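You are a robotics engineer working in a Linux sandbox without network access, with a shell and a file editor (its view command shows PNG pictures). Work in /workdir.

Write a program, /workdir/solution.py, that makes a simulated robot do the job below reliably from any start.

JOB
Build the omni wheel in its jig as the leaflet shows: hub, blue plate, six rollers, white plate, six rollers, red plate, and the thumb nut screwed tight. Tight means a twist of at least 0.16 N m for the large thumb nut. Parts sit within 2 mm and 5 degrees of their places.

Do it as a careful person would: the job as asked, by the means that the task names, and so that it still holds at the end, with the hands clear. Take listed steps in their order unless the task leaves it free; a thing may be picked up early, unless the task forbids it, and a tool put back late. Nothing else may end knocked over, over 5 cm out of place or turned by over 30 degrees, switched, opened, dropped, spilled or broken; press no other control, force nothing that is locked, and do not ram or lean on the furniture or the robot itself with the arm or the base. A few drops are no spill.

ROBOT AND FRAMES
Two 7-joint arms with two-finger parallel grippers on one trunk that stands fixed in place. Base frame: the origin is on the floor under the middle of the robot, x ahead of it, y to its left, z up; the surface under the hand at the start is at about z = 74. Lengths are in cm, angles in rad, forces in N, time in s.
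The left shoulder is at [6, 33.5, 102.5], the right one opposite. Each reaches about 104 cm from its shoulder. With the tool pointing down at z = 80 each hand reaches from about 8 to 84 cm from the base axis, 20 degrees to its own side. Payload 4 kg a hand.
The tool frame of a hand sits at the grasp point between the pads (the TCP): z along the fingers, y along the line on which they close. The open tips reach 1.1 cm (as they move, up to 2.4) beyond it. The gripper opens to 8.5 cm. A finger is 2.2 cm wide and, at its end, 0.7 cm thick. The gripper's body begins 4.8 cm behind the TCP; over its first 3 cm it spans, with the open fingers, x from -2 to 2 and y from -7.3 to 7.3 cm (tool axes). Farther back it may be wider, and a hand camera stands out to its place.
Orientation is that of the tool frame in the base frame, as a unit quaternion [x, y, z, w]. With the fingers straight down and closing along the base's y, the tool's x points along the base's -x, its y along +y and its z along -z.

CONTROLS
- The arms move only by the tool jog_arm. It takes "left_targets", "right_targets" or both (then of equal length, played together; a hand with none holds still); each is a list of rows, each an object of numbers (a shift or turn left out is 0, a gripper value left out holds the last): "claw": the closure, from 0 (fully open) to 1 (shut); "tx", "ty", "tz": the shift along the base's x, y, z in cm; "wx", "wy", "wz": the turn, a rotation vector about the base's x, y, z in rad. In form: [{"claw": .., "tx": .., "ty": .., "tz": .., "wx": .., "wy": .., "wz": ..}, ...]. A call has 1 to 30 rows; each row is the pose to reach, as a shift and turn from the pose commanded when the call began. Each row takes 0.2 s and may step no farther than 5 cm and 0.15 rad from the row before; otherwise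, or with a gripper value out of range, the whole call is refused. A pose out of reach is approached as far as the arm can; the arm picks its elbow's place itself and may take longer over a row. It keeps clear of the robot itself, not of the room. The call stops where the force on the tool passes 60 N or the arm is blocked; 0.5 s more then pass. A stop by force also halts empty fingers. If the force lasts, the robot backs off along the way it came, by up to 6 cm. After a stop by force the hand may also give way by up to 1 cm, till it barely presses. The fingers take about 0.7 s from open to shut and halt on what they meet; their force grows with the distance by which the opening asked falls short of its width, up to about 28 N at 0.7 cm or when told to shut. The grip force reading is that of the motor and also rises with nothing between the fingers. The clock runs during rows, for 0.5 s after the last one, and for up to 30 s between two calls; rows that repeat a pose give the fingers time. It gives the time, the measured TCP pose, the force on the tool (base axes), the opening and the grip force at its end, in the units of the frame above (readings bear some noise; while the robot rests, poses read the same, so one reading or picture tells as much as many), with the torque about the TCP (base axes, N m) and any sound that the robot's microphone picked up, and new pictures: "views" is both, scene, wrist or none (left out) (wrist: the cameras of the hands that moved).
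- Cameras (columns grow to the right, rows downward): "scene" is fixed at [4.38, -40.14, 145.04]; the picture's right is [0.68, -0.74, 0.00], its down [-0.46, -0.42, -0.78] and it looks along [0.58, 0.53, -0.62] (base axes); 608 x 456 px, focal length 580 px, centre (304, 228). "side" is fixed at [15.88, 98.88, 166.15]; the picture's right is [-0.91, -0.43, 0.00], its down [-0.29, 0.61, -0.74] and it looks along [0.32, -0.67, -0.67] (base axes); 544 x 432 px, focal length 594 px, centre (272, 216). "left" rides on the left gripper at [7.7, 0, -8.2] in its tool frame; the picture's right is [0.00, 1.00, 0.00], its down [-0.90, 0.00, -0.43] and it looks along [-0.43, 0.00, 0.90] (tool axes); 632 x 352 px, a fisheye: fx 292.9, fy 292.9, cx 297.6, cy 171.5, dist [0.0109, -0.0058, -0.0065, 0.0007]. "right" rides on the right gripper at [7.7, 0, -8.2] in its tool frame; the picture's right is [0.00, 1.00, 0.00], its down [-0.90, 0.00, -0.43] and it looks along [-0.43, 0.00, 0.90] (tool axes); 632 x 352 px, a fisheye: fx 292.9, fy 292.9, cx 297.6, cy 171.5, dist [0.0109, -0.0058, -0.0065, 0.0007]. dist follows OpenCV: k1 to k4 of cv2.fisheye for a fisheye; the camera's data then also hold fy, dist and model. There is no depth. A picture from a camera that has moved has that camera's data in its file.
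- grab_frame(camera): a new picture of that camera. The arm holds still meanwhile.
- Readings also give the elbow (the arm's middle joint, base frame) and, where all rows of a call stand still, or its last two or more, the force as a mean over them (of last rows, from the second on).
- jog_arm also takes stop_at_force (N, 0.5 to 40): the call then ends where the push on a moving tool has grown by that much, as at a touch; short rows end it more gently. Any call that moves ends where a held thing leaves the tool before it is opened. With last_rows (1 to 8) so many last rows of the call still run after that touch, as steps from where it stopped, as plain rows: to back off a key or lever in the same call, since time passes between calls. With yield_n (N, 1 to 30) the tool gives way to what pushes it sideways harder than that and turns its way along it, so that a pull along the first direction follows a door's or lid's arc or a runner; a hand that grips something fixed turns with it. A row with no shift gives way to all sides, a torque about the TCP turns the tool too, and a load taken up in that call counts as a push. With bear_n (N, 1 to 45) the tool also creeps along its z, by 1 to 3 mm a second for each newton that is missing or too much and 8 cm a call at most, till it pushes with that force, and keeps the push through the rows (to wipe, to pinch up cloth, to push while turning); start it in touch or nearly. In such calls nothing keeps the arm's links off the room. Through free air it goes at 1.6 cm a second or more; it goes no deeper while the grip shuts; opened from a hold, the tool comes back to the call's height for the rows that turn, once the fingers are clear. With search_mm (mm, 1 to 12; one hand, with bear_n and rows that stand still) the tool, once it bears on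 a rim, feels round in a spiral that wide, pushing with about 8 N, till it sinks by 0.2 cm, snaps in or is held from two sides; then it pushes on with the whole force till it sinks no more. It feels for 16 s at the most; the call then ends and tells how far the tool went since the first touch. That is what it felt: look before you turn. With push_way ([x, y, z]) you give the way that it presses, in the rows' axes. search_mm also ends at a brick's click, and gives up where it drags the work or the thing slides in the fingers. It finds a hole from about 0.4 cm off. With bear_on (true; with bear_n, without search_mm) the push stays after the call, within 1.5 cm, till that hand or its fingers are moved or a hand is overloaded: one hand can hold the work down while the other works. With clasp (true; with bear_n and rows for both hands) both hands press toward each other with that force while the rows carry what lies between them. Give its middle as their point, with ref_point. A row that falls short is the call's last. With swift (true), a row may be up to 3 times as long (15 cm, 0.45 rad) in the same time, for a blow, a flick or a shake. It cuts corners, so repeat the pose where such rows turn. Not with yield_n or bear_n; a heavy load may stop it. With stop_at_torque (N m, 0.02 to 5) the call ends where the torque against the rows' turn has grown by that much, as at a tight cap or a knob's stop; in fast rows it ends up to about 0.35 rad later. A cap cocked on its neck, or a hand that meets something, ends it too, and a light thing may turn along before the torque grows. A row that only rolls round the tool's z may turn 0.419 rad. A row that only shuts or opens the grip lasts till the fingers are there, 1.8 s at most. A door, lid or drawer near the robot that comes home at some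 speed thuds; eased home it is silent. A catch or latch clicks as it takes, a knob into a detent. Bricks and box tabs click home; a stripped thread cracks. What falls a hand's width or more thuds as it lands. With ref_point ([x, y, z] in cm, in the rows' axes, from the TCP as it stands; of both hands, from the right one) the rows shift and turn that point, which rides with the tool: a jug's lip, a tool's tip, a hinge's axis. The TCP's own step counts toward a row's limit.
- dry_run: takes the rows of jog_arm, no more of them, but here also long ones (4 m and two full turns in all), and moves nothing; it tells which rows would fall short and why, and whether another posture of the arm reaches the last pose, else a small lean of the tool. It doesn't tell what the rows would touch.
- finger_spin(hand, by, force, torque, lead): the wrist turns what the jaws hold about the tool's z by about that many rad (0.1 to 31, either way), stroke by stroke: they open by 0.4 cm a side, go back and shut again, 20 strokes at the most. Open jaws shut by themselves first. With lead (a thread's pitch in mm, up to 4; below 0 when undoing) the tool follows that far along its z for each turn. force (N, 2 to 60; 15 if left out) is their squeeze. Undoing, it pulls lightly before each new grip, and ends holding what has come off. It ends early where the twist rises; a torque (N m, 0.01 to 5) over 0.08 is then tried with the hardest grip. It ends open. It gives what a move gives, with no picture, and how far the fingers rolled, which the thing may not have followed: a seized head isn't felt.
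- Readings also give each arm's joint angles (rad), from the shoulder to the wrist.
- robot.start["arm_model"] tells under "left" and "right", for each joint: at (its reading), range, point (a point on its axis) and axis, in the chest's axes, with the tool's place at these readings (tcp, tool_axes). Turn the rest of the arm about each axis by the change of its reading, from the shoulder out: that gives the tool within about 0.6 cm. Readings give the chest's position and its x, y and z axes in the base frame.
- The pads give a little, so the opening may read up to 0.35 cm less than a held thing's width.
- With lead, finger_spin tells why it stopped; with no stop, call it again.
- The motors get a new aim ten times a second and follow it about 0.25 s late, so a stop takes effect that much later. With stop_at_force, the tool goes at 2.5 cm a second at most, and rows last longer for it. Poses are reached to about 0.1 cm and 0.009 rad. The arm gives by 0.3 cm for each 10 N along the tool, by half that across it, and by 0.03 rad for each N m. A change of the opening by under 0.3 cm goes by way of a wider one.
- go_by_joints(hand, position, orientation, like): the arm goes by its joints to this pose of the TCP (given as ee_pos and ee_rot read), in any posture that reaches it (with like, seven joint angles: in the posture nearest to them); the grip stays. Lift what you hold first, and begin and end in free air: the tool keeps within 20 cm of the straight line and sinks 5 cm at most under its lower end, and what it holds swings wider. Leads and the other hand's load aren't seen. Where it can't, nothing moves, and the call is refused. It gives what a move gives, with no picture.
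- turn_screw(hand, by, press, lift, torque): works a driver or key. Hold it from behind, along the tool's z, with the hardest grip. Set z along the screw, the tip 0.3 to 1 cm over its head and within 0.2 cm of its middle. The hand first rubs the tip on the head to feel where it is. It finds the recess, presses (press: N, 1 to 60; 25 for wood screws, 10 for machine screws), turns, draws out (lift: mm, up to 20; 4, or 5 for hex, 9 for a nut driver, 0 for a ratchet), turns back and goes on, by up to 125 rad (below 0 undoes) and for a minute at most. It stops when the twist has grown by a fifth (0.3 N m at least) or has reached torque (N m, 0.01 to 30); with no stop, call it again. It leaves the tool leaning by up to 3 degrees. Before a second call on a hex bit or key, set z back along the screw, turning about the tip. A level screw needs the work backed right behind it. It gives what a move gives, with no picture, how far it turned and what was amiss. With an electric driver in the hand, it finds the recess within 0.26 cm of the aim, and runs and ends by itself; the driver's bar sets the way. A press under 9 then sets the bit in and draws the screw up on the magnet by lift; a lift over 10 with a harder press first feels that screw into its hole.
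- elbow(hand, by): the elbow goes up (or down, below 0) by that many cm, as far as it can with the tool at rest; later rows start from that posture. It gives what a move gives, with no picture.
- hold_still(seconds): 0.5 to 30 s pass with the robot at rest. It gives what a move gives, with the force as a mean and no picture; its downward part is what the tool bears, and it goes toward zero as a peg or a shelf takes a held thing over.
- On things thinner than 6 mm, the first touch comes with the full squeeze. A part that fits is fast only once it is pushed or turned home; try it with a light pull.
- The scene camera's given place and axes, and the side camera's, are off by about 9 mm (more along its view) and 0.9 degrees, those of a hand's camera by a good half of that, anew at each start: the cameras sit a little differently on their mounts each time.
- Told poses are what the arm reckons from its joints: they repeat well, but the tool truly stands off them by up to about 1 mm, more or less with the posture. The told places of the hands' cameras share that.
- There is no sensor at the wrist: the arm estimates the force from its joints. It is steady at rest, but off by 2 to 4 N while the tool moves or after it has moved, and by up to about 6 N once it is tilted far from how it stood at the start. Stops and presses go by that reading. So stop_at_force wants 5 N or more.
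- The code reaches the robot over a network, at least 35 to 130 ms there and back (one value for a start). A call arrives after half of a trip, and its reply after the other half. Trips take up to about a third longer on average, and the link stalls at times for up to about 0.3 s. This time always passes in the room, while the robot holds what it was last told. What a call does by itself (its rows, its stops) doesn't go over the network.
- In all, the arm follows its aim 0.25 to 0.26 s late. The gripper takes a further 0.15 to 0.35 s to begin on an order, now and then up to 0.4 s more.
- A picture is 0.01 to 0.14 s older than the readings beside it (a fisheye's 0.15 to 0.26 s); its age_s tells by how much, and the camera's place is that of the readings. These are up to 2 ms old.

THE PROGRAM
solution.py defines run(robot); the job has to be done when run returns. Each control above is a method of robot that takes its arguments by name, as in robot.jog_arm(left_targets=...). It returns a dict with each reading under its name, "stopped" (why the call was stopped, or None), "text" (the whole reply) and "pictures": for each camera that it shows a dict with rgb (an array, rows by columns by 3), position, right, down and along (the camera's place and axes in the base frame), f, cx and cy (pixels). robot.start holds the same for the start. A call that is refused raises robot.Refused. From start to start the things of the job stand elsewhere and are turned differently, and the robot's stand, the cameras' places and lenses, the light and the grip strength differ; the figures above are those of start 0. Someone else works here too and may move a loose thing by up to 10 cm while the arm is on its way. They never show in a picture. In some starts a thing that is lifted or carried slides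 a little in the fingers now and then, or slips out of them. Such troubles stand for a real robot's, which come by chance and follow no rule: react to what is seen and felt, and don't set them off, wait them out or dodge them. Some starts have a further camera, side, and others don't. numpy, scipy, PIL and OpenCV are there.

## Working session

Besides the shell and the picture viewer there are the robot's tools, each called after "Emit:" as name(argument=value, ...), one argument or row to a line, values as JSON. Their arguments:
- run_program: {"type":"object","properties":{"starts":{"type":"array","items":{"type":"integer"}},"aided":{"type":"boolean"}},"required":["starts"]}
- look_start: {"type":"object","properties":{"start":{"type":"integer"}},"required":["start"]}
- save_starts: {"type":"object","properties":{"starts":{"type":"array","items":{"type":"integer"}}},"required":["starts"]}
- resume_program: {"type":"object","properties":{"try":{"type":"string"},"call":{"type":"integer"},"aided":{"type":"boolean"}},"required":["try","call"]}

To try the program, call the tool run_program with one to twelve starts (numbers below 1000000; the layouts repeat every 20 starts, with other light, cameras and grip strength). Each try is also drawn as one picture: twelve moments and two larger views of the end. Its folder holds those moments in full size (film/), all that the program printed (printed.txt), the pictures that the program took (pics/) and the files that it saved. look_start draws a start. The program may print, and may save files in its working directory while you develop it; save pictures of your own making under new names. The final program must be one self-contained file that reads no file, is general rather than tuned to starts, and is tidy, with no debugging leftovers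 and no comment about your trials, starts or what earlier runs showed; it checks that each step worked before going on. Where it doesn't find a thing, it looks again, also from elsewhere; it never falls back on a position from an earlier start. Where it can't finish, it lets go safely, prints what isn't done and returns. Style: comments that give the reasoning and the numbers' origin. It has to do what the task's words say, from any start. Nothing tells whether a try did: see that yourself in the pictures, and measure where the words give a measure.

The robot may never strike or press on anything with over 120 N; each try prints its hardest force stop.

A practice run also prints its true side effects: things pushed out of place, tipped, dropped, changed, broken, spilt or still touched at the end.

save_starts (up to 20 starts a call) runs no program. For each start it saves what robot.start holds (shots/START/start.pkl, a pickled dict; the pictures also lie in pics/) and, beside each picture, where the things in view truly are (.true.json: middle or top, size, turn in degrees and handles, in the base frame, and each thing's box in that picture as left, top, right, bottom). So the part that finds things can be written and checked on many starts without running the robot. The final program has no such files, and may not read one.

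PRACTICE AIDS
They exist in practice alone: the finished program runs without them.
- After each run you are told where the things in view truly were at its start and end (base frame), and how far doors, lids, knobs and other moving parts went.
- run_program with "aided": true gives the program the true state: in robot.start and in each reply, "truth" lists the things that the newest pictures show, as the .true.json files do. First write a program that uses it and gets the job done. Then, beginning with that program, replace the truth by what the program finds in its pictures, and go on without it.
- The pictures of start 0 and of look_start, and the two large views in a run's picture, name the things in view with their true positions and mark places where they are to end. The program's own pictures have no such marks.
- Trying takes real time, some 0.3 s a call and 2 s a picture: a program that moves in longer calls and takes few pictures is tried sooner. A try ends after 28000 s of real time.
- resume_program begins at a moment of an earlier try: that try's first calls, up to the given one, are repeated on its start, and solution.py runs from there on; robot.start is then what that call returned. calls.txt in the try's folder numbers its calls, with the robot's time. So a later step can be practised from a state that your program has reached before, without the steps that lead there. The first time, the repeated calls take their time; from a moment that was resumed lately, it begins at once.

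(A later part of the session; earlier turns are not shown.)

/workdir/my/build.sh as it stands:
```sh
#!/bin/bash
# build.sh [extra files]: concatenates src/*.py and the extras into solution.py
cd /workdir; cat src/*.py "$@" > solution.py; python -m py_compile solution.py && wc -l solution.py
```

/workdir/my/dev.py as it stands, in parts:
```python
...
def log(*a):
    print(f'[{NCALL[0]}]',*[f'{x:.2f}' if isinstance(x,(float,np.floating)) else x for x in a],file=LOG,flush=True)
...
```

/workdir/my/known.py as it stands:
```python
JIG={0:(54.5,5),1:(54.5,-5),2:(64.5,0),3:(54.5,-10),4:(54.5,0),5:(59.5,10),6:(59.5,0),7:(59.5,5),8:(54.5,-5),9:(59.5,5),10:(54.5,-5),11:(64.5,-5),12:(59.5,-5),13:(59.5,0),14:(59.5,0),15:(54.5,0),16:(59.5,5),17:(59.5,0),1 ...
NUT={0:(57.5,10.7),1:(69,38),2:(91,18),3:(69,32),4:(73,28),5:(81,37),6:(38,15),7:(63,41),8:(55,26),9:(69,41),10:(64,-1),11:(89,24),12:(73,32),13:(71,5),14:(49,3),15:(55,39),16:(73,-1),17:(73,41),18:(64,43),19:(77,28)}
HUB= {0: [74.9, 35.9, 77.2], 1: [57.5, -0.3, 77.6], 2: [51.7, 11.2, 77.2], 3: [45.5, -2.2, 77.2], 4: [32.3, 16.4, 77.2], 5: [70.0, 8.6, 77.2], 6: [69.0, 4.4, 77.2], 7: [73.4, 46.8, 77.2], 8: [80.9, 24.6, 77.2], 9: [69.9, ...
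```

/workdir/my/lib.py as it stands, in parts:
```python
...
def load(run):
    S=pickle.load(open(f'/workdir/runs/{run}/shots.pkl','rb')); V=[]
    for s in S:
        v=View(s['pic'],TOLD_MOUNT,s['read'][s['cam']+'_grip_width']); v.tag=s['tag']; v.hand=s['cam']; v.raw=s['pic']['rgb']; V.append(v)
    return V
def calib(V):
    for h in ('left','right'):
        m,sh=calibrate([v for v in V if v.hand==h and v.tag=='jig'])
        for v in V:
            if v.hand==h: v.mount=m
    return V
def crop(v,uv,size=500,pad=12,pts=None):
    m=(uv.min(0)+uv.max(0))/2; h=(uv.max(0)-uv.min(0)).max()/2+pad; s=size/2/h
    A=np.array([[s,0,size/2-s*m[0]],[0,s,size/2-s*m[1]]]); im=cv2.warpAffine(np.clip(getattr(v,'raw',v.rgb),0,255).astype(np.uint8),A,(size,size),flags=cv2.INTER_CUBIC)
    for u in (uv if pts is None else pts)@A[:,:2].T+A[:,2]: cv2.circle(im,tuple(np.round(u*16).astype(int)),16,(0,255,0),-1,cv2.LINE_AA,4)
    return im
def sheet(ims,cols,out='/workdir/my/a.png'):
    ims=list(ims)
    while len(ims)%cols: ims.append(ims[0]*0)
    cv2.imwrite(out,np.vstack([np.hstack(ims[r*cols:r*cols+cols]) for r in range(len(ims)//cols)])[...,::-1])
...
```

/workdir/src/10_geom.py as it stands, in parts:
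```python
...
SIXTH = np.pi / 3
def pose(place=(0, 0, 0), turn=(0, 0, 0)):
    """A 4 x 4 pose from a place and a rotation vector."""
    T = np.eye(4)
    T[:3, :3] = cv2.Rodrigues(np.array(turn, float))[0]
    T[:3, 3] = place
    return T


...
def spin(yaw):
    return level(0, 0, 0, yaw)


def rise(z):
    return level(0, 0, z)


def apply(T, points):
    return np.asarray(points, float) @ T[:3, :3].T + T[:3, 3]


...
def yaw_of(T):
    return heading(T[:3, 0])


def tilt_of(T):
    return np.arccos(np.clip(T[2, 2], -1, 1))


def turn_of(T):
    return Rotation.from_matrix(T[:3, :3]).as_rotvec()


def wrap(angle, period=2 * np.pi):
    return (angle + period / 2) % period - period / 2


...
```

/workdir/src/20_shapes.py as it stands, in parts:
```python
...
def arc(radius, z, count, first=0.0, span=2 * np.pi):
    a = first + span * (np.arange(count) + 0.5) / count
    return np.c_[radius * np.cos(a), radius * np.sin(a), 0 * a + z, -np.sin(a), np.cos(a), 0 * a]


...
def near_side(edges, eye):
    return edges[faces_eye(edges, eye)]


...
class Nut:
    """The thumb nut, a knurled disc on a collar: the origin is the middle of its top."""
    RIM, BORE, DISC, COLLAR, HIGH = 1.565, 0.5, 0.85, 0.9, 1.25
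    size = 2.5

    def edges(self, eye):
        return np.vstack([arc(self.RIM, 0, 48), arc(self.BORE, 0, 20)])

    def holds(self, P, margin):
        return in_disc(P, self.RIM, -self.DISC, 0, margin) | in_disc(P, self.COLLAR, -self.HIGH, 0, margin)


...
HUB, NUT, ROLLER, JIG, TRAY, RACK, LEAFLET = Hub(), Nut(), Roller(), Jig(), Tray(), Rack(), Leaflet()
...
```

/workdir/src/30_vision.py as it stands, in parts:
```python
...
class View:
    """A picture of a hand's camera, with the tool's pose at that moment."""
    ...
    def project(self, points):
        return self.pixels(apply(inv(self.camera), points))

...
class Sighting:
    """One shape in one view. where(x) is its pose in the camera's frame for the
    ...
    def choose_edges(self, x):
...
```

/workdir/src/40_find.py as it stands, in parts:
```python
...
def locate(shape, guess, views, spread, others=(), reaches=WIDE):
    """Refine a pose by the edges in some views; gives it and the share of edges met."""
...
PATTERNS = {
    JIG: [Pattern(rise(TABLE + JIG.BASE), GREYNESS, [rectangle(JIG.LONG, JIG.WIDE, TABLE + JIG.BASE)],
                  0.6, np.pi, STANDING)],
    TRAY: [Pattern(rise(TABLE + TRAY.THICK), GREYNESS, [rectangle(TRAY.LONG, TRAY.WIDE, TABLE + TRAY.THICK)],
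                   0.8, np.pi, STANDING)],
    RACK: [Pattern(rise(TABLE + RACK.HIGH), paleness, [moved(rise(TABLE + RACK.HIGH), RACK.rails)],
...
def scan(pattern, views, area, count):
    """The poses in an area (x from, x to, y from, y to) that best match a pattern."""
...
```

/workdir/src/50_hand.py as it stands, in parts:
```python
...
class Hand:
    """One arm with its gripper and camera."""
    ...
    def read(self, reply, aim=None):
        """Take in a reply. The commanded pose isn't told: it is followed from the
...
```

View /workdir/runs/005_start3/film.png

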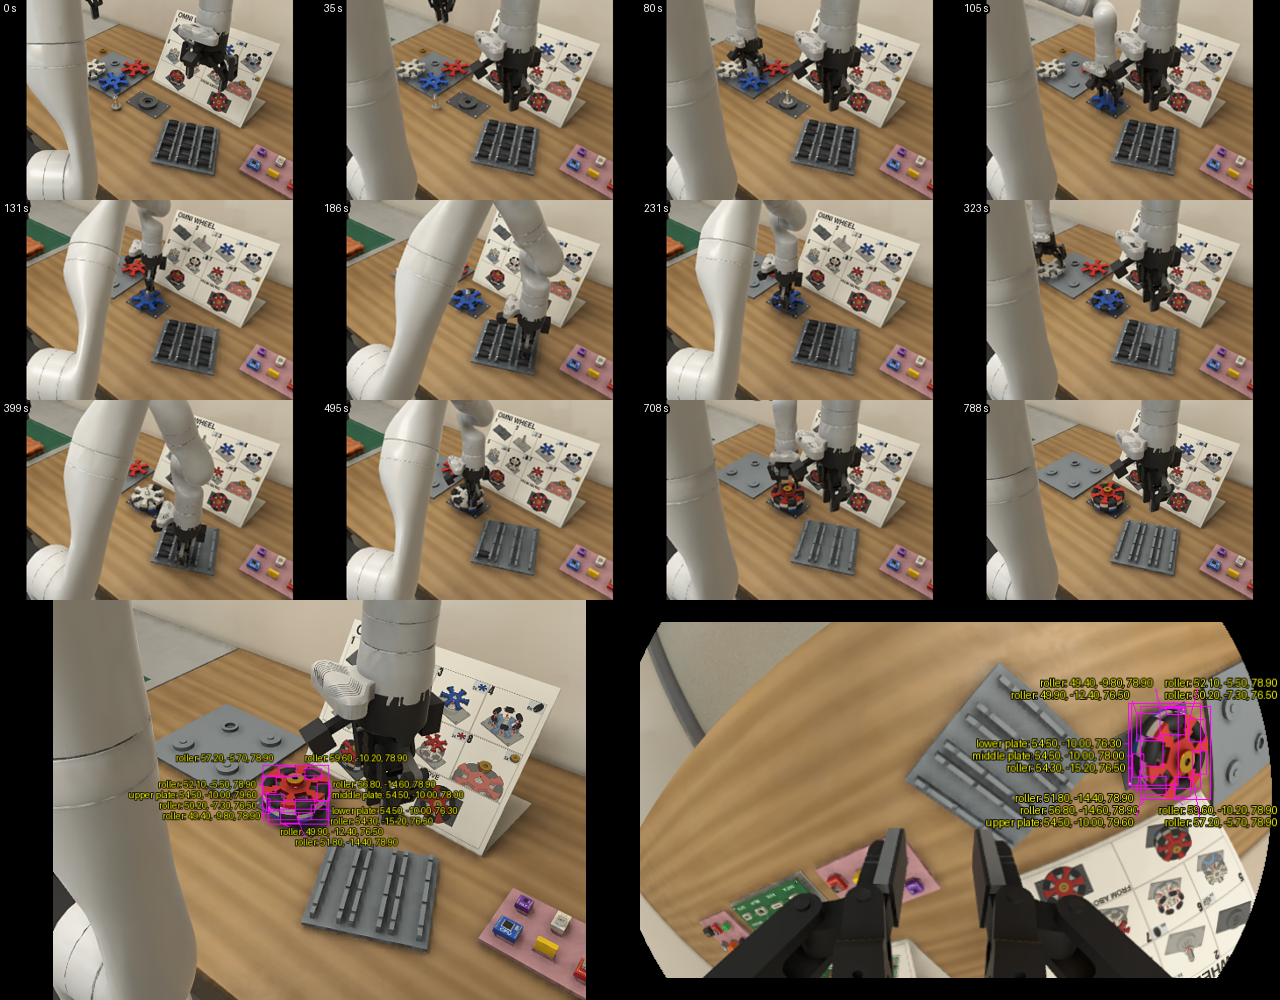

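```bash
cd /workdir && for s in 3 6; do echo == $s; grep -E "down miss|SEATED|searched|seated|inhand|went since" runs/005_start$s/log.txt | sed -E 's/ +> jog_arm.*went since the first touch:/ went/; s/stopped in row [0-9]+ \([a-z ]+\)://; s/; the commanded.*//; s/ +/ /g; s/ F .*//' | awk '/inhand/{printf "\n"} {printf "%s | ", $0}' | sed -E 's/\| \[[0-9]+\]/|/g'; done; echo; tail -22 runs/005_start6/log.txt | cut -c1-200; grep -E "\] plate" runs/005_start6/log.txt | awk '{print $NF}' | tr '\n' ' '
```

```text
== 3

[28] inhand 0.64 [ 0.07 -0.21 -0.02]mm [-0.2 0.1 1. ] | down miss [-0.28 0.46 6.97] w 1.92 | 
[49] inhand 0.96 [ 0.26 -0.57 -0.28]mm [ 0.2 -0.2 -0.2] | down miss [-0.28 -0.14 -0.08] w 5.51 | seated 0.96 [ 0.04 0.17 -0.3 ]mm [-0. 0.1 -0.7] | 
[74] inhand 0.74 [-0.49 -0.09 0.35]mm [ 0. -3.3 -0.5] | down miss [ 0.81 0.35 -0.19] w 2.13 | SEATED 0.95 [-0.11 -0.33 1.68]mm [ 0. -1. -0.7] | 
[95] inhand 0.89 [-0.6 0.01 0.21]mm [ 0. -2.3 -0.7] | down miss [0.76 2.04 4.48] w 2.13 | SEATED 0.82 [-2.13 0.66 0.86]mm [ 0. -1.4 -1.8] | 
[114] inhand 0.97 [-0.76 0.01 0.18]mm [ 0. -2.1 -0.3] | down miss [ 0.12 0.49 -0.5 ] w 2.13 | SEATED 0.83 [1.1 0.67 2.23]mm [-0. 0.5 2.8] | 
[138] inhand 0.91 [-0.07 0.04 0.27]mm [ 0. -2.8 -0.4] | down miss [-0.09 0.14 0.36] w 2.13 | SEATED 0.95 [-0.97 0.5 1.63]mm [-0. -1.4 0.8] | 
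[157] inhand 0.83 [-0.09 0.05 0.3 ]mm [ 0. -3.2 -1.3] | down miss [-0.14 -0.45 0.15] w 2.13 | SEATED 0.88 [0.66 0.21 2.04]mm [-0. 0.1 -1.6] | 
[182] inhand 0.78 [-0.66 0.12 0.24]mm [ 0. -2.1 -0.5] | down miss [0.36 0.51 0.24] w 2.13 | SEATED 0.86 [1.38 0.04 1.17]mm [ 0. -2. -1.6] | 
[205] inhand 0.95 [ 1.05 -0.24 -0.13]mm [0.1 0.1 0.4] | down miss [ 0.38 -0.1 -0.39] w 5.51 | seated 0.99 [ 0.6 -0.45 -0.54]mm [ 0.1 0. -0.1] | 
[231] inhand 0.92 [-0.42 0.24 0.25]mm [ 0. -2.5 -0.3] | down miss [0.47 0.29 0.48] w 2.13 | SEATED 0.85 [ 1.19 -0.46 0.17]mm [-0. -1.6 -2. ] | 
[256] inhand 0.92 [-0.62 -0.29 0.22]mm [ 0. -1.8 -0.3] | down miss [0.58 0.33 0.48] w 2.13 | SEATED 0.85 [-0.74 -0.22 1.15]mm [-0. -1.4 0. ] | 
[269] inhand 0.94 [-0.65 -0.12 0.23]mm [-0. -2.4 0.1] | down miss [-0.04 0.33 7.15] w 2.13 | SEATED 0.81 [ 0.85 -0.06 0.03]mm [ 0. -1.5 1. ] | 
[289] inhand 0.92 [-0.27 -0.08 0.25]mm [ 0. -3. -0.2] | down miss [-0.59 -0.49 0.17] w 2.13 | SEATED 0.90 [ 2.23 -0.11 -0.48]mm [-0. -1.8 1.8] | 
[309] inhand 0.97 [-0.15 -0.18 0.19]mm [ 0. -2.2 -1.1] | down miss [ 0.11 -0.26 0.46] w 2.13 | SEATED 0.85 [-0.67 -0.03 0.52]mm [ 0. 0.1 -0.5] | 
[327] inhand 0.94 [-0.38 -0.03 0.29]mm [ 0. -2.3 -0.9] | down miss [0.11 0.45 0.35] w 2.13 | SEATED 0.80 [1.75 0.11 0.76]mm [ 0. -2.1 -2.8] | 
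[354] inhand 0.93 [-0.05 0.02 0.08]mm [ 0.1 -0. -0. ] | went [0.0, 0.0, -0.63] it sank and bears again, or is held from two sides | searched miss [ 0.38 -0.33 -0.39] w 5.51 | down miss [-0.1 0. -0.39] w 5.51 | seated 0.85 [ 0.65 -0.5 -0.47]mm [-0. 0.2 -0.3] | 
[381] inhand 0.71 [ 0.22 0.32 -0.63]mm [-0.3 1.1 0. ] | == 6

[34] inhand 0.66 [-0.54 -0.09 -0.02]mm [0.1 0.4 2.3] | down miss [-0.56 0.15 1.35] w 1.88 | 
[56] inhand 0.94 [-0.01 0.04 0.24]mm [ 0.1 -0.1 -0.1] | down miss [ 0.17 -0.06 -0.41] w 5.52 | seated 0.95 [-0.09 0.15 -0.7 ]mm [-0.1 0.2 0.1] | 
[81] inhand 0.73 [2.93 0.14 0.08]mm [ 0. -0.3 -0. ] | down miss [1.33 0.81 6.31] w 2.20 | SEATED 0.80 [-0.46 -0.06 -0.22]mm [-0. -2.8 1.1] | 
[101] inhand 0.69 [ 0.12 -0.18 0.11]mm [-0. -1. 0.7] | down miss [-0.07 -0.22 -0.92] w 2.11 | SEATED 0.95 [-1.36 -1.2 -1.96]mm [ 0. 0. -0.] | 
[126] inhand 0.80 [-0.24 0.05 0.02]mm [-0. -0.1 0.1] | down miss [ 0.25 -0.29 -1.29] w 2.11 | SEATED 0.72 [-0.02 0.58 -0.25]mm [-0. -0.4 1. ] | 
[150] inhand 0.91 [ 0.13 -0.37 0.18]mm [ 0. -1.7 -0.8] | down miss [ 0.61 0.65 -0.39] w 2.11 | SEATED 0.88 [-0.82 0.82 1.8 ]mm [-0. 1.2 0.4] | 
[169] inhand 0.91 [0.01 0.16 0.01]mm [-0. 0. -0.1] | down miss [ 0.3 0.19 -0.34] w 2.11 | SEATED 0.80 [-0.95 0.82 1.64]mm [ 0. -0.6 0. ] | 
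[194] inhand 0.86 [-0.3 -0.01 0.05]mm [-0. -0.5 -0.1] | down miss [0.6 0.15 0.17] w 2.11 | SEATED 0.88 [-1.16 -0.3 1.57]mm [-0. -0.3 -0.6] | 
[217] inhand 0.96 [ 0.22 -0.19 0.24]mm [-0. -0.1 0.1] | down miss [ 0.16 -0.36 -0.78] w 5.47 | seated 0.99 [-0.12 -0.28 -0.77]mm [0.2 0. 0. ] | 
[237] inhand 0.97 [-0.09 0.25 -0.02]mm [-0. -0.4 0.1] | down miss [ 0.14 -0.05 -0.31] w 2.11 | SEATED 0.89 [-0.22 -1.2 -0.39]mm [-0. -2.5 -0.3] | 
[261] inhand 0.91 [ 0.25 -0.24 0.03]mm [ 0. -0.5 -1.5] | down miss [-0.26 -0.01 2.71] w 2.11 | SEATED 0.82 [ 1.33 0.01 -1.03]mm [-0. -1. 0.3] | 
[286] inhand 0.94 [-0.1 -0.68 -0.03]mm [0. 0. 0.4] | down miss [-0.53 -0.31 9.47] w 2.11 | SEATED 0.76 [ 0.8 -0.61 -1.39]mm [-0. -0.7 0.1] | 
[309] inhand 0.84 [-2.62 -0.35 -0.06]mm [-0. -0.1 -1.2] | down miss [0.21 0.39 9.77] w 2.11 | SEATED 0.93 [ 0.63 0.03 -0.97]mm [0. 0.4 0.7] | 
[331] inhand 0.79 [-0.36 -0.22 -0.08]mm [-0. -0.4 0.4] | down miss [-0.27 0.42 -0.42] w 2.11 | SEATED 0.80 [ 1.95 -0.54 -0.22]mm [ 0. -2.4 -2.1] | 
[356] inhand 0.91 [-0.42 -0.34 -0.02]mm [ 0. -0.3 -0.9] | down miss [ 0.69 0.31 -0.52] w 2.11 | SEATED 0.73 [ 2.04 0.72 -0.23]mm [ 0. -2. -2.1] | 
[379] inhand 0.93 [-0.15 0.09 -0.07]mm [ 0.2 -0.2 0. ] | down miss [-0.33 0.14 5.1 ] w 5.47 | seated 0.91 [-0.18 -0.22 -1.09]mm [-0.1 0.3 0. ] | 
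[397] inhand 0.67 [ 0.37 0.02 -0.36]mm [-0.2 0.1 0. ] | 
[394] at miss [ 0.05 -0.04  0.03] w 5.00 F [1.9 0.8 1.7]
[395] shut miss [0.05 0.06 0.13] w 3.21 F [2.2 0.5 1.1]
[397] inhand 0.67 [ 0.37  0.02 -0.36]mm [-0.2  0.1  0. ]
[401]    > jog_arm {'stop_at_force': 6} left joints allow a turn about the tool's z of: [2.793, -4.189] stopped in row 10 (left hand): the force on the tool changed by as much as was asked; the comman
[401] nut on miss [ 0.01  0.7  -0.43] w 3.16 F [2.4 0.1 1.1]
[403]    > finger_spin {'hand': 'left', 'by': 10, 'lead': 1.25, 'torque': 0.25} fingers rolled: 10.001 strokes: 5
[403] spun miss [ 0.41  0.5  -2.43] w 4.80 F [2.8 0.7 1.6]
[403] [-0.06, 0.48, 0.23] [0.454, 0.972, -0.216, 1.009, 0.18, 1.194, 1.129]
[404] nut 0.78 [59.49  0.09 81.91] y111.1 t1.3
[405]    > finger_spin {'hand': 'left', 'by': 10, 'lead': 1.25, 'torque': 0.25} fingers rolled: 10.001 strokes: 5
[405] spun miss [ 0.61  0.1  -3.63] w 4.76 F [1.7 0.5 1.9]
[405] [-0.1, 0.37, 0.09] [0.389, 1.009, -0.4, 0.983, 0.347, 1.237, 1.613]
[406] nut 0.88 [59.48  0.07 81.73] y111.1 t1.1
[407]    > finger_spin {'hand': 'left', 'by': 10, 'lead': 1.25, 'torque': 0.25} fingers rolled: 10.001 strokes: 4
[407] spun miss [ 0.41  0.3  -4.03] w 4.76 F [ 0.8 -0.9 -0.3]
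[407] [0.08, 0.22, -0.04] [0.344, 1.042, -0.538, 0.963, 0.471, 1.281, 2.128]
[408] nut 0.90 [59.44  0.06 81.55] y111.1 t0.6
[409]    > finger_spin {'hand': 'left', 'by': 10, 'lead': 1.25, 'torque': 0.25} fingers rolled: 1.937 strokes: 3 stopped: the twist at the wrist rose to the torque asked for
[409] spun miss [ 0.71 -0.3  -3.73] w 4.76 F [ 2.5  0.1 -0.3]
[409] [0.08, 0.48, -0.01] [0.501, 0.979, -0.12, 0.984, 0.103, 1.216, 0.333]
[410] nut 0.90 [59.42  0.11 81.38] y111.1 t1.4
[413] cpu 11.31 pics 68
t0.2 ] 1.5] 1.2] 2.1] 2.6] 2.7] t0.2 ] -0.1] 0.4] 0.2] -0.3] ] t0.2 
```

```bash
cd /workdir/my && cat >> lib.py <<'E'
def load2(run):
    S=pickle.load(open(f'/workdir/runs/{run}/shots.pkl','rb')); V={}
    M={s['cam']:s['mount'] for s in S}
    for s in S:
        v=View(s['pic'],M[s['cam']],s['width']); v.hand=s['cam']; v.raw=s['pic']['rgb']; v.truth=s['truth']; v.things=s['things']; v.n=s['n']; V[s['n']]=v
    return V
def P(T): return f'{T[:3,3].round(2)} y{np.degrees(yaw_of(T)):.1f} t{np.degrees(tilt_of(T)):.1f}'
def D(T): return f'{(10*T[:3,3]).round(2)}mm {np.degrees(turn_of(T)).round(1)}'
def pics(run,ns,cols=2):
    V=load2(run); ims=[]
    for n in ns:
        im=np.array(V[n].raw,np.uint8).copy(); cv2.putText(im,str(n),(5,20),0,.6,(255,255,0),2); ims.append(im)
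    sheet(ims,cols)
E
cat > t7.py <<'E'
from lib import *
V=load2('005_start6')
for n in (81,101,126,150,169,194,237,261,286,309,331,356):
    v=V[n]; c=min((apply(inv(v.tool),t['centre']) for t in v.truth if t['name']=='roller'),key=norm); print(n,c.round(2),end='; ')
pics('005_start6',[34,81,101,309,379,397])
E
python t7.py
```

```text
81 [-0.23  0.02  2.04]; 101 [0.04 0.03 1.93]; 126 [ 0.05 -0.08  2.02]; 150 [0.06 0.02 1.92]; 169 [-0.01  0.07  2.05]; 194 [ 0.09 -0.02  1.96]; 237 [0.07 0.03 1.64]; 261 [ 0.05 -0.07  1.58]; 286 [ 0.11 -0.03  1.64]; 309 [0.33 0.05 1.66]; 331 [ 0.12 -0.02  1.7 ]; 356 [0.09 0.05 1.61]; 
```

View /workdir/my/a.png

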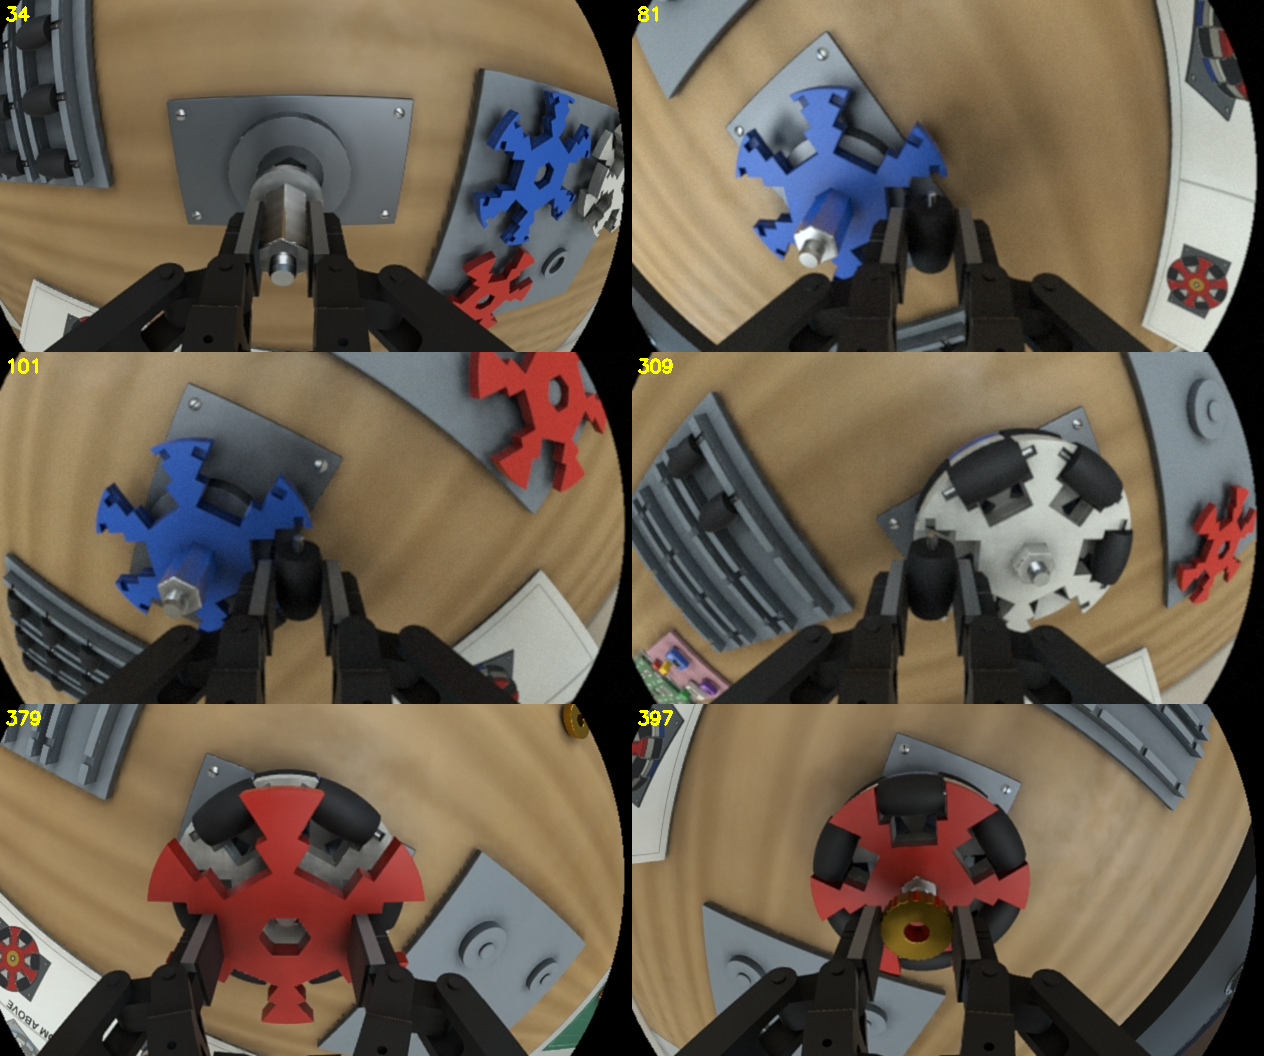

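```bash
cd /workdir/my && cat > t7.py <<'E'
from lib import *
for s in (3,6):
  V=load2(f'005_start{s}'); last=None
  for n,v in V.items():
    r=[(t['name'][:3],int(wrap(t['yaw']-30,60)),t['centre'][2]) for t in v.truth if t['name']!='roller' and norm(np.subtract(t['centre'][:2],(54.5,-10) if s==3 else (59.5,0)))<.5]
    if r and r!=last: print(n,*[f'{a}{b}' for a,b,c in r],end='; '); last=r
  print()
E
python t7.py; cd ..; cat > my/x2.py <<'E'
def run(robot):
    L=Hand(robot,'left')
    for t in (.25,.3,.4,.5,.7,1.0):
        r=L.read(robot.finger_spin(hand='left',by=2,lead=1.5,torque=t)); log(r['left_moment'],r['time_s'],L.tool[:3,3])
    log(list(r))
E
my/build.sh my/x2.py my/dev.py
```

```text
28 hex-1; 39 hex-1; 49 hex-1 low0; 60 hex0 low0; 82 hex-1 low-1; 107 hex-1 low-3; 126 hex0 low0; 150 hex0 low1; 169 hex0 low-1; 194 hex-1 low-3; 205 hex-1 low-3 mid-2; 217 hex-2 low-3 mid-2; 243 hex-2 low-3 mid-4; 262 hex-3 low-4 mid-4; 276 hex-2 low-4 mid-4; 301 hex-2 low-3 mid-3; 339 hex-3 low-5 mid-6; 354 hex-3 low-5 mid-6 upp-1; 367 hex-1 low-2 mid-2 upp-1; 388 hex-1 low-1 mid-2 upp-1; 390 hex-3 low-3 mid-3 upp-3; 394 hex-3 low-3 mid-4 upp-3; 396 hex-1 low-2 mid-2 upp-2; 
34 hex0; 45 hex-2; 56 hex-2 low-3; 68 hex-2 low-2; 93 hex-2 low-2; 113 hex-1 low-1; 137 hex0 low0; 217 hex0 low0 mid-1; 223 hex0 low0 mid-1; 249 hex-1 low-1 mid-1; 273 hex0 low0 mid0; 296 hex0 low-1 mid-1; 343 hex-1 low-2 mid-3; 368 hex-3 low-4 mid-5; 379 hex-3 low-4 mid-5 upp-5; 389 hex-3 low-4 mid-5 upp-5; 402 hex-3 low-4 mid-5 upp-4; 404 hex-3 low-4 mid-5 upp-5; 
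809 solution.py
```

Emit:
resume_program(
  try="005_start6",
  call=409,
)

```text
start 6: the program ran to its end; ended at 854 s after 6 calls; force stops 0; side effects: omni nut is still touched; picture: runs/006_start6/film.png
truly, at the start (base frame, cm): hex hub middle [69.0, 4.4, 77.2], turned 100.0 degrees; lower plate middle [59.0, 18.1, 76.5], turned -91.0 degrees; roller middle [57.9, -28.5, 76.2], turned 179.0 degrees; roller middle [53.3, -28.3, 76.2], turned 179.0 degrees; roller middle [48.7, -28.2, 76.2], turned 179.0 degrees; roller middle [44.1, -28.1, 76.2], turned 179.0 degrees; roller middle [58.0, -22.5, 76.2], turned 179.0 degrees; roller middle [53.4, -22.3, 76.2], turned 179.0 degrees; middle plate middle [59.3, 31.7, 77.2], turned -91.0 degrees; roller middle [48.8, -22.2, 76.2], turned 179.0 degrees; roller middle [44.2, -22.1, 76.2], turned 179.0 degrees; roller middle [58.2, -16.5, 76.2], turned 179.0 degrees; roller middle [53.6, -16.3, 76.2], turned 179.0 degrees; roller middle [49.0, -16.2, 76.2], turned 179.0 degrees; roller middle [44.4, -16.1, 76.2], turned 179.0 degrees; upper plate middle [72.0, 17.8, 76.4], turned -91.0 degrees
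truly, at the end (base frame, cm): hex hub middle [59.5, 0.0, 77.7], turned 87.0 degrees; lower plate middle [59.5, 0.0, 76.3], turned -154.0 degrees; roller middle [63.7, -2.9, 76.5], turned 145.0 degrees; roller middle [64.1, 2.2, 76.5], turned -154.0 degrees; roller middle [59.9, 5.2, 76.5], turned 85.0 degrees; roller middle [55.3, 2.9, 76.5], turned 146.0 degrees; roller middle [54.9, -2.2, 76.5], turned -155.0 degrees; roller middle [59.1, -5.1, 76.5], turned 86.0 degrees; middle plate middle [59.5, 0.0, 78.0], turned -95.0 degrees; roller middle [62.4, 4.2, 78.9], turned -126.0 degrees; roller middle [57.3, 4.6, 78.9], turned 115.0 degrees; roller middle [54.4, 0.5, 78.9], turned 175.0 degrees; roller middle [56.5, -4.2, 78.9], turned -124.0 degrees; roller middle [61.7, -4.6, 78.9], turned 115.0 degrees; roller middle [64.6, -0.4, 78.9], turned 175.0 degrees; upper plate middle [59.5, 0.0, 79.6], turned -95.0 degrees
```

```bash
cd /workdir; cat runs/006*/log.txt
```

```text
[1]    > finger_spin {'hand': 'left', 'by': 2, 'lead': 1.5, 'torque': 0.25} fingers rolled: 0.035 strokes: 2 stopped: the twist at the wrist rose to the torque asked for
[1] [-0.28, 0.23, 0.1] 786.20 [59.52 -0.   83.3 ]
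[2]    > finger_spin {'hand': 'left', 'by': 2, 'lead': 1.5, 'torque': 0.3} fingers rolled: 0.209 strokes: 2 stopped: the twist at the wrist rose to the torque asked for
[2] [0.05, 0.31, 0.02] 799.20 [59.5  -0.04 83.34]
[3]    > finger_spin {'hand': 'left', 'by': 2, 'lead': 1.5, 'torque': 0.4} fingers rolled: 2.007 strokes: 2
[3] [0.04, 0.12, -0.05] 810.80 [59.53  0.02 83.37]
[4]    > finger_spin {'hand': 'left', 'by': 2, 'lead': 1.5, 'torque': 0.5} fingers rolled: 2.007 strokes: 2
[4] [-0.09, 0.25, 0.08] 835.50 [59.47  0.02 83.44]
[5]    > finger_spin {'hand': 'left', 'by': 2, 'lead': 1.5, 'torque': 0.7} fingers rolled: 0.0 strokes: 0 stopped: the grip shut on nothing
[5] [-0.13, 0.52, -0.04] 852.00 [59.62 -0.11 83.81]
[6]    > finger_spin {'hand': 'left', 'by': 2, 'lead': 1.5, 'torque': 1.0} fingers rolled: 0.0 strokes: 0 stopped: the jaws are shut, and hold nothing
[6] [-0.17, 0.56, -0.01] 854.00 [59.62 -0.12 83.81]
[6] ['stopped', 'text', 'time_s', 'left_ee_pos', 'left_ee_rot', 'left_ft_force', 'left_mean force', 'left_moment', 'left_grip_width', 'left_grip_force', 'left_joint angles', 'left_elbow', 'right_ee_pos', 'right_ee_rot', 'right_ft_force', 'right_mean force', 'right_moment', 'right_grip_width', 'right_grip_force', 'right_joint angles', 'right_elbow', 'chest position', 'chest axes', 'fingers rolled', 'strokes', 'pictures']
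[6] cpu 0.13 pics 0
```

```bash
cd /workdir
python - <<'E'
import re
p='/workdir/src/20_shapes.py'; s=open(p).read()
s=s.replace('''    RIM, BORE, DISC, COLLAR, HIGH = 1.565, 0.5, 0.85, 0.9, 1.25
    size = 2.5

    def edges(self, eye):
        return np.vstack([arc(self.RIM, 0, 48), arc(self.BORE, 0, 20)])
''','''    RIM, BORE, DISC, COLLAR, HIGH = 1.565, 0.5, 0.9, 0.9, 1.3
    size = 2.5

    def edges(self, eye):
        return np.vstack([arc(self.RIM, 0, 48), arc(self.BORE, 0, 20), near_side(arc(self.RIM, -self.DISC, 32), eye)])
''')
open(p,'w').write(s)
E
cd my; cat > t8.py <<'E'
from lib import *
import known,time,tr
ims=[]
def show(v,sh,T,size=350,pad=12):
    s=Sighting(v,sh,lambda x:inv(v.camera)@T); s.choose_edges(0); return crop(v,v.project(apply(T,s.edges[:,:3])),size,pad)
for st in (2,5,11,18):
    V=calib(load(f'004_start{st}'))
    v=[v for v in V if v.tag=='nut'][0]; c=known.NUT[st]; Pt=PATTERNS[NUT][0]
    s,T=scan(Pt,[v],(c[0]-4,c[0]+4,c[1]-4,c[1]+4),1)[0]
    R=[rise(75.6)@rise(.45)]+[rise(75.6)@spin(k*SIXTH)@pose(turn=(0,.6,0))@rise(.45) for k in range(6)]
    r=[locate(NUT,T@q,[v],(.5,.5,.6,.15,.15,.001)) for q in R]; B,sh=max(r,key=lambda q:q[1])
    print(st,[f'{q[1]:.2f}/{np.degrees(tilt_of(q[0])):.0f}' for q in r],P(B)); ims.append(show(v,NUT,B))
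V=calib(load('004_start10')); v=[v for v in V if v.tag=='hub'][0]; c=known.HUB[10]; Pt=PATTERNS[HUB][1]
s,T=scan(Pt,[v],(c[0]-4,c[0]+4,c[1]-4,c[1]+4),1)[0]
r=[locate(HUB,T@spin(a)@Pt.rest@spin(b),[v],Pt.spread) for a in (0,np.pi) for b in (0,.52)]; B,sh=max(r,key=lambda q:q[1])
print([f'{q[1]:.2f}/{np.degrees(tilt_of(q[0])):.0f}' for q in r],apply(B,(0,0,3.2)),B[:3,:3]); ims.append(show(v,HUB,B,pad=30))
for v in [v for v in V if v.tag=='jig' and v.hand=='left'][:2]+[v for v in V if v.tag=='blue'][:1]: ims.append(show(v,HUB,B,pad=40))
sheet(ims,4)
E
python t8.py
```

```text
2 ['0.94/0', '0.36/34', '0.18/37', '0.48/21', '0.46/23', '0.35/20', '0.34/14'] [92.09 18.83 75.21] y-0.0 t0.3
5 ['0.99/1', '0.45/17', '0.74/5', '0.98/2', '0.99/1', '0.99/1', '0.98/1'] [81.92 36.94 75.19] y0.0 t1.0
11 ['0.92/0', '0.23/21', '0.94/0', '0.58/23', '0.40/31', '0.53/24', '0.19/37'] [91.52 24.55 75.28] y60.1 t0.2
18 ['0.43/16', '0.86/43', '0.83/43', '0.39/20', '0.36/37', '0.27/38', '0.31/13'] [64.38 43.59 75.66] y-1.0 t42.7
['0.42/91', '0.44/91', '0.64/99', '0.62/99'] [53.052  4.136 76.101] [[ 0.044 -0.982 -0.185]
 [-0.152 -0.189  0.97 ]
 [-0.987 -0.014 -0.157]]
```

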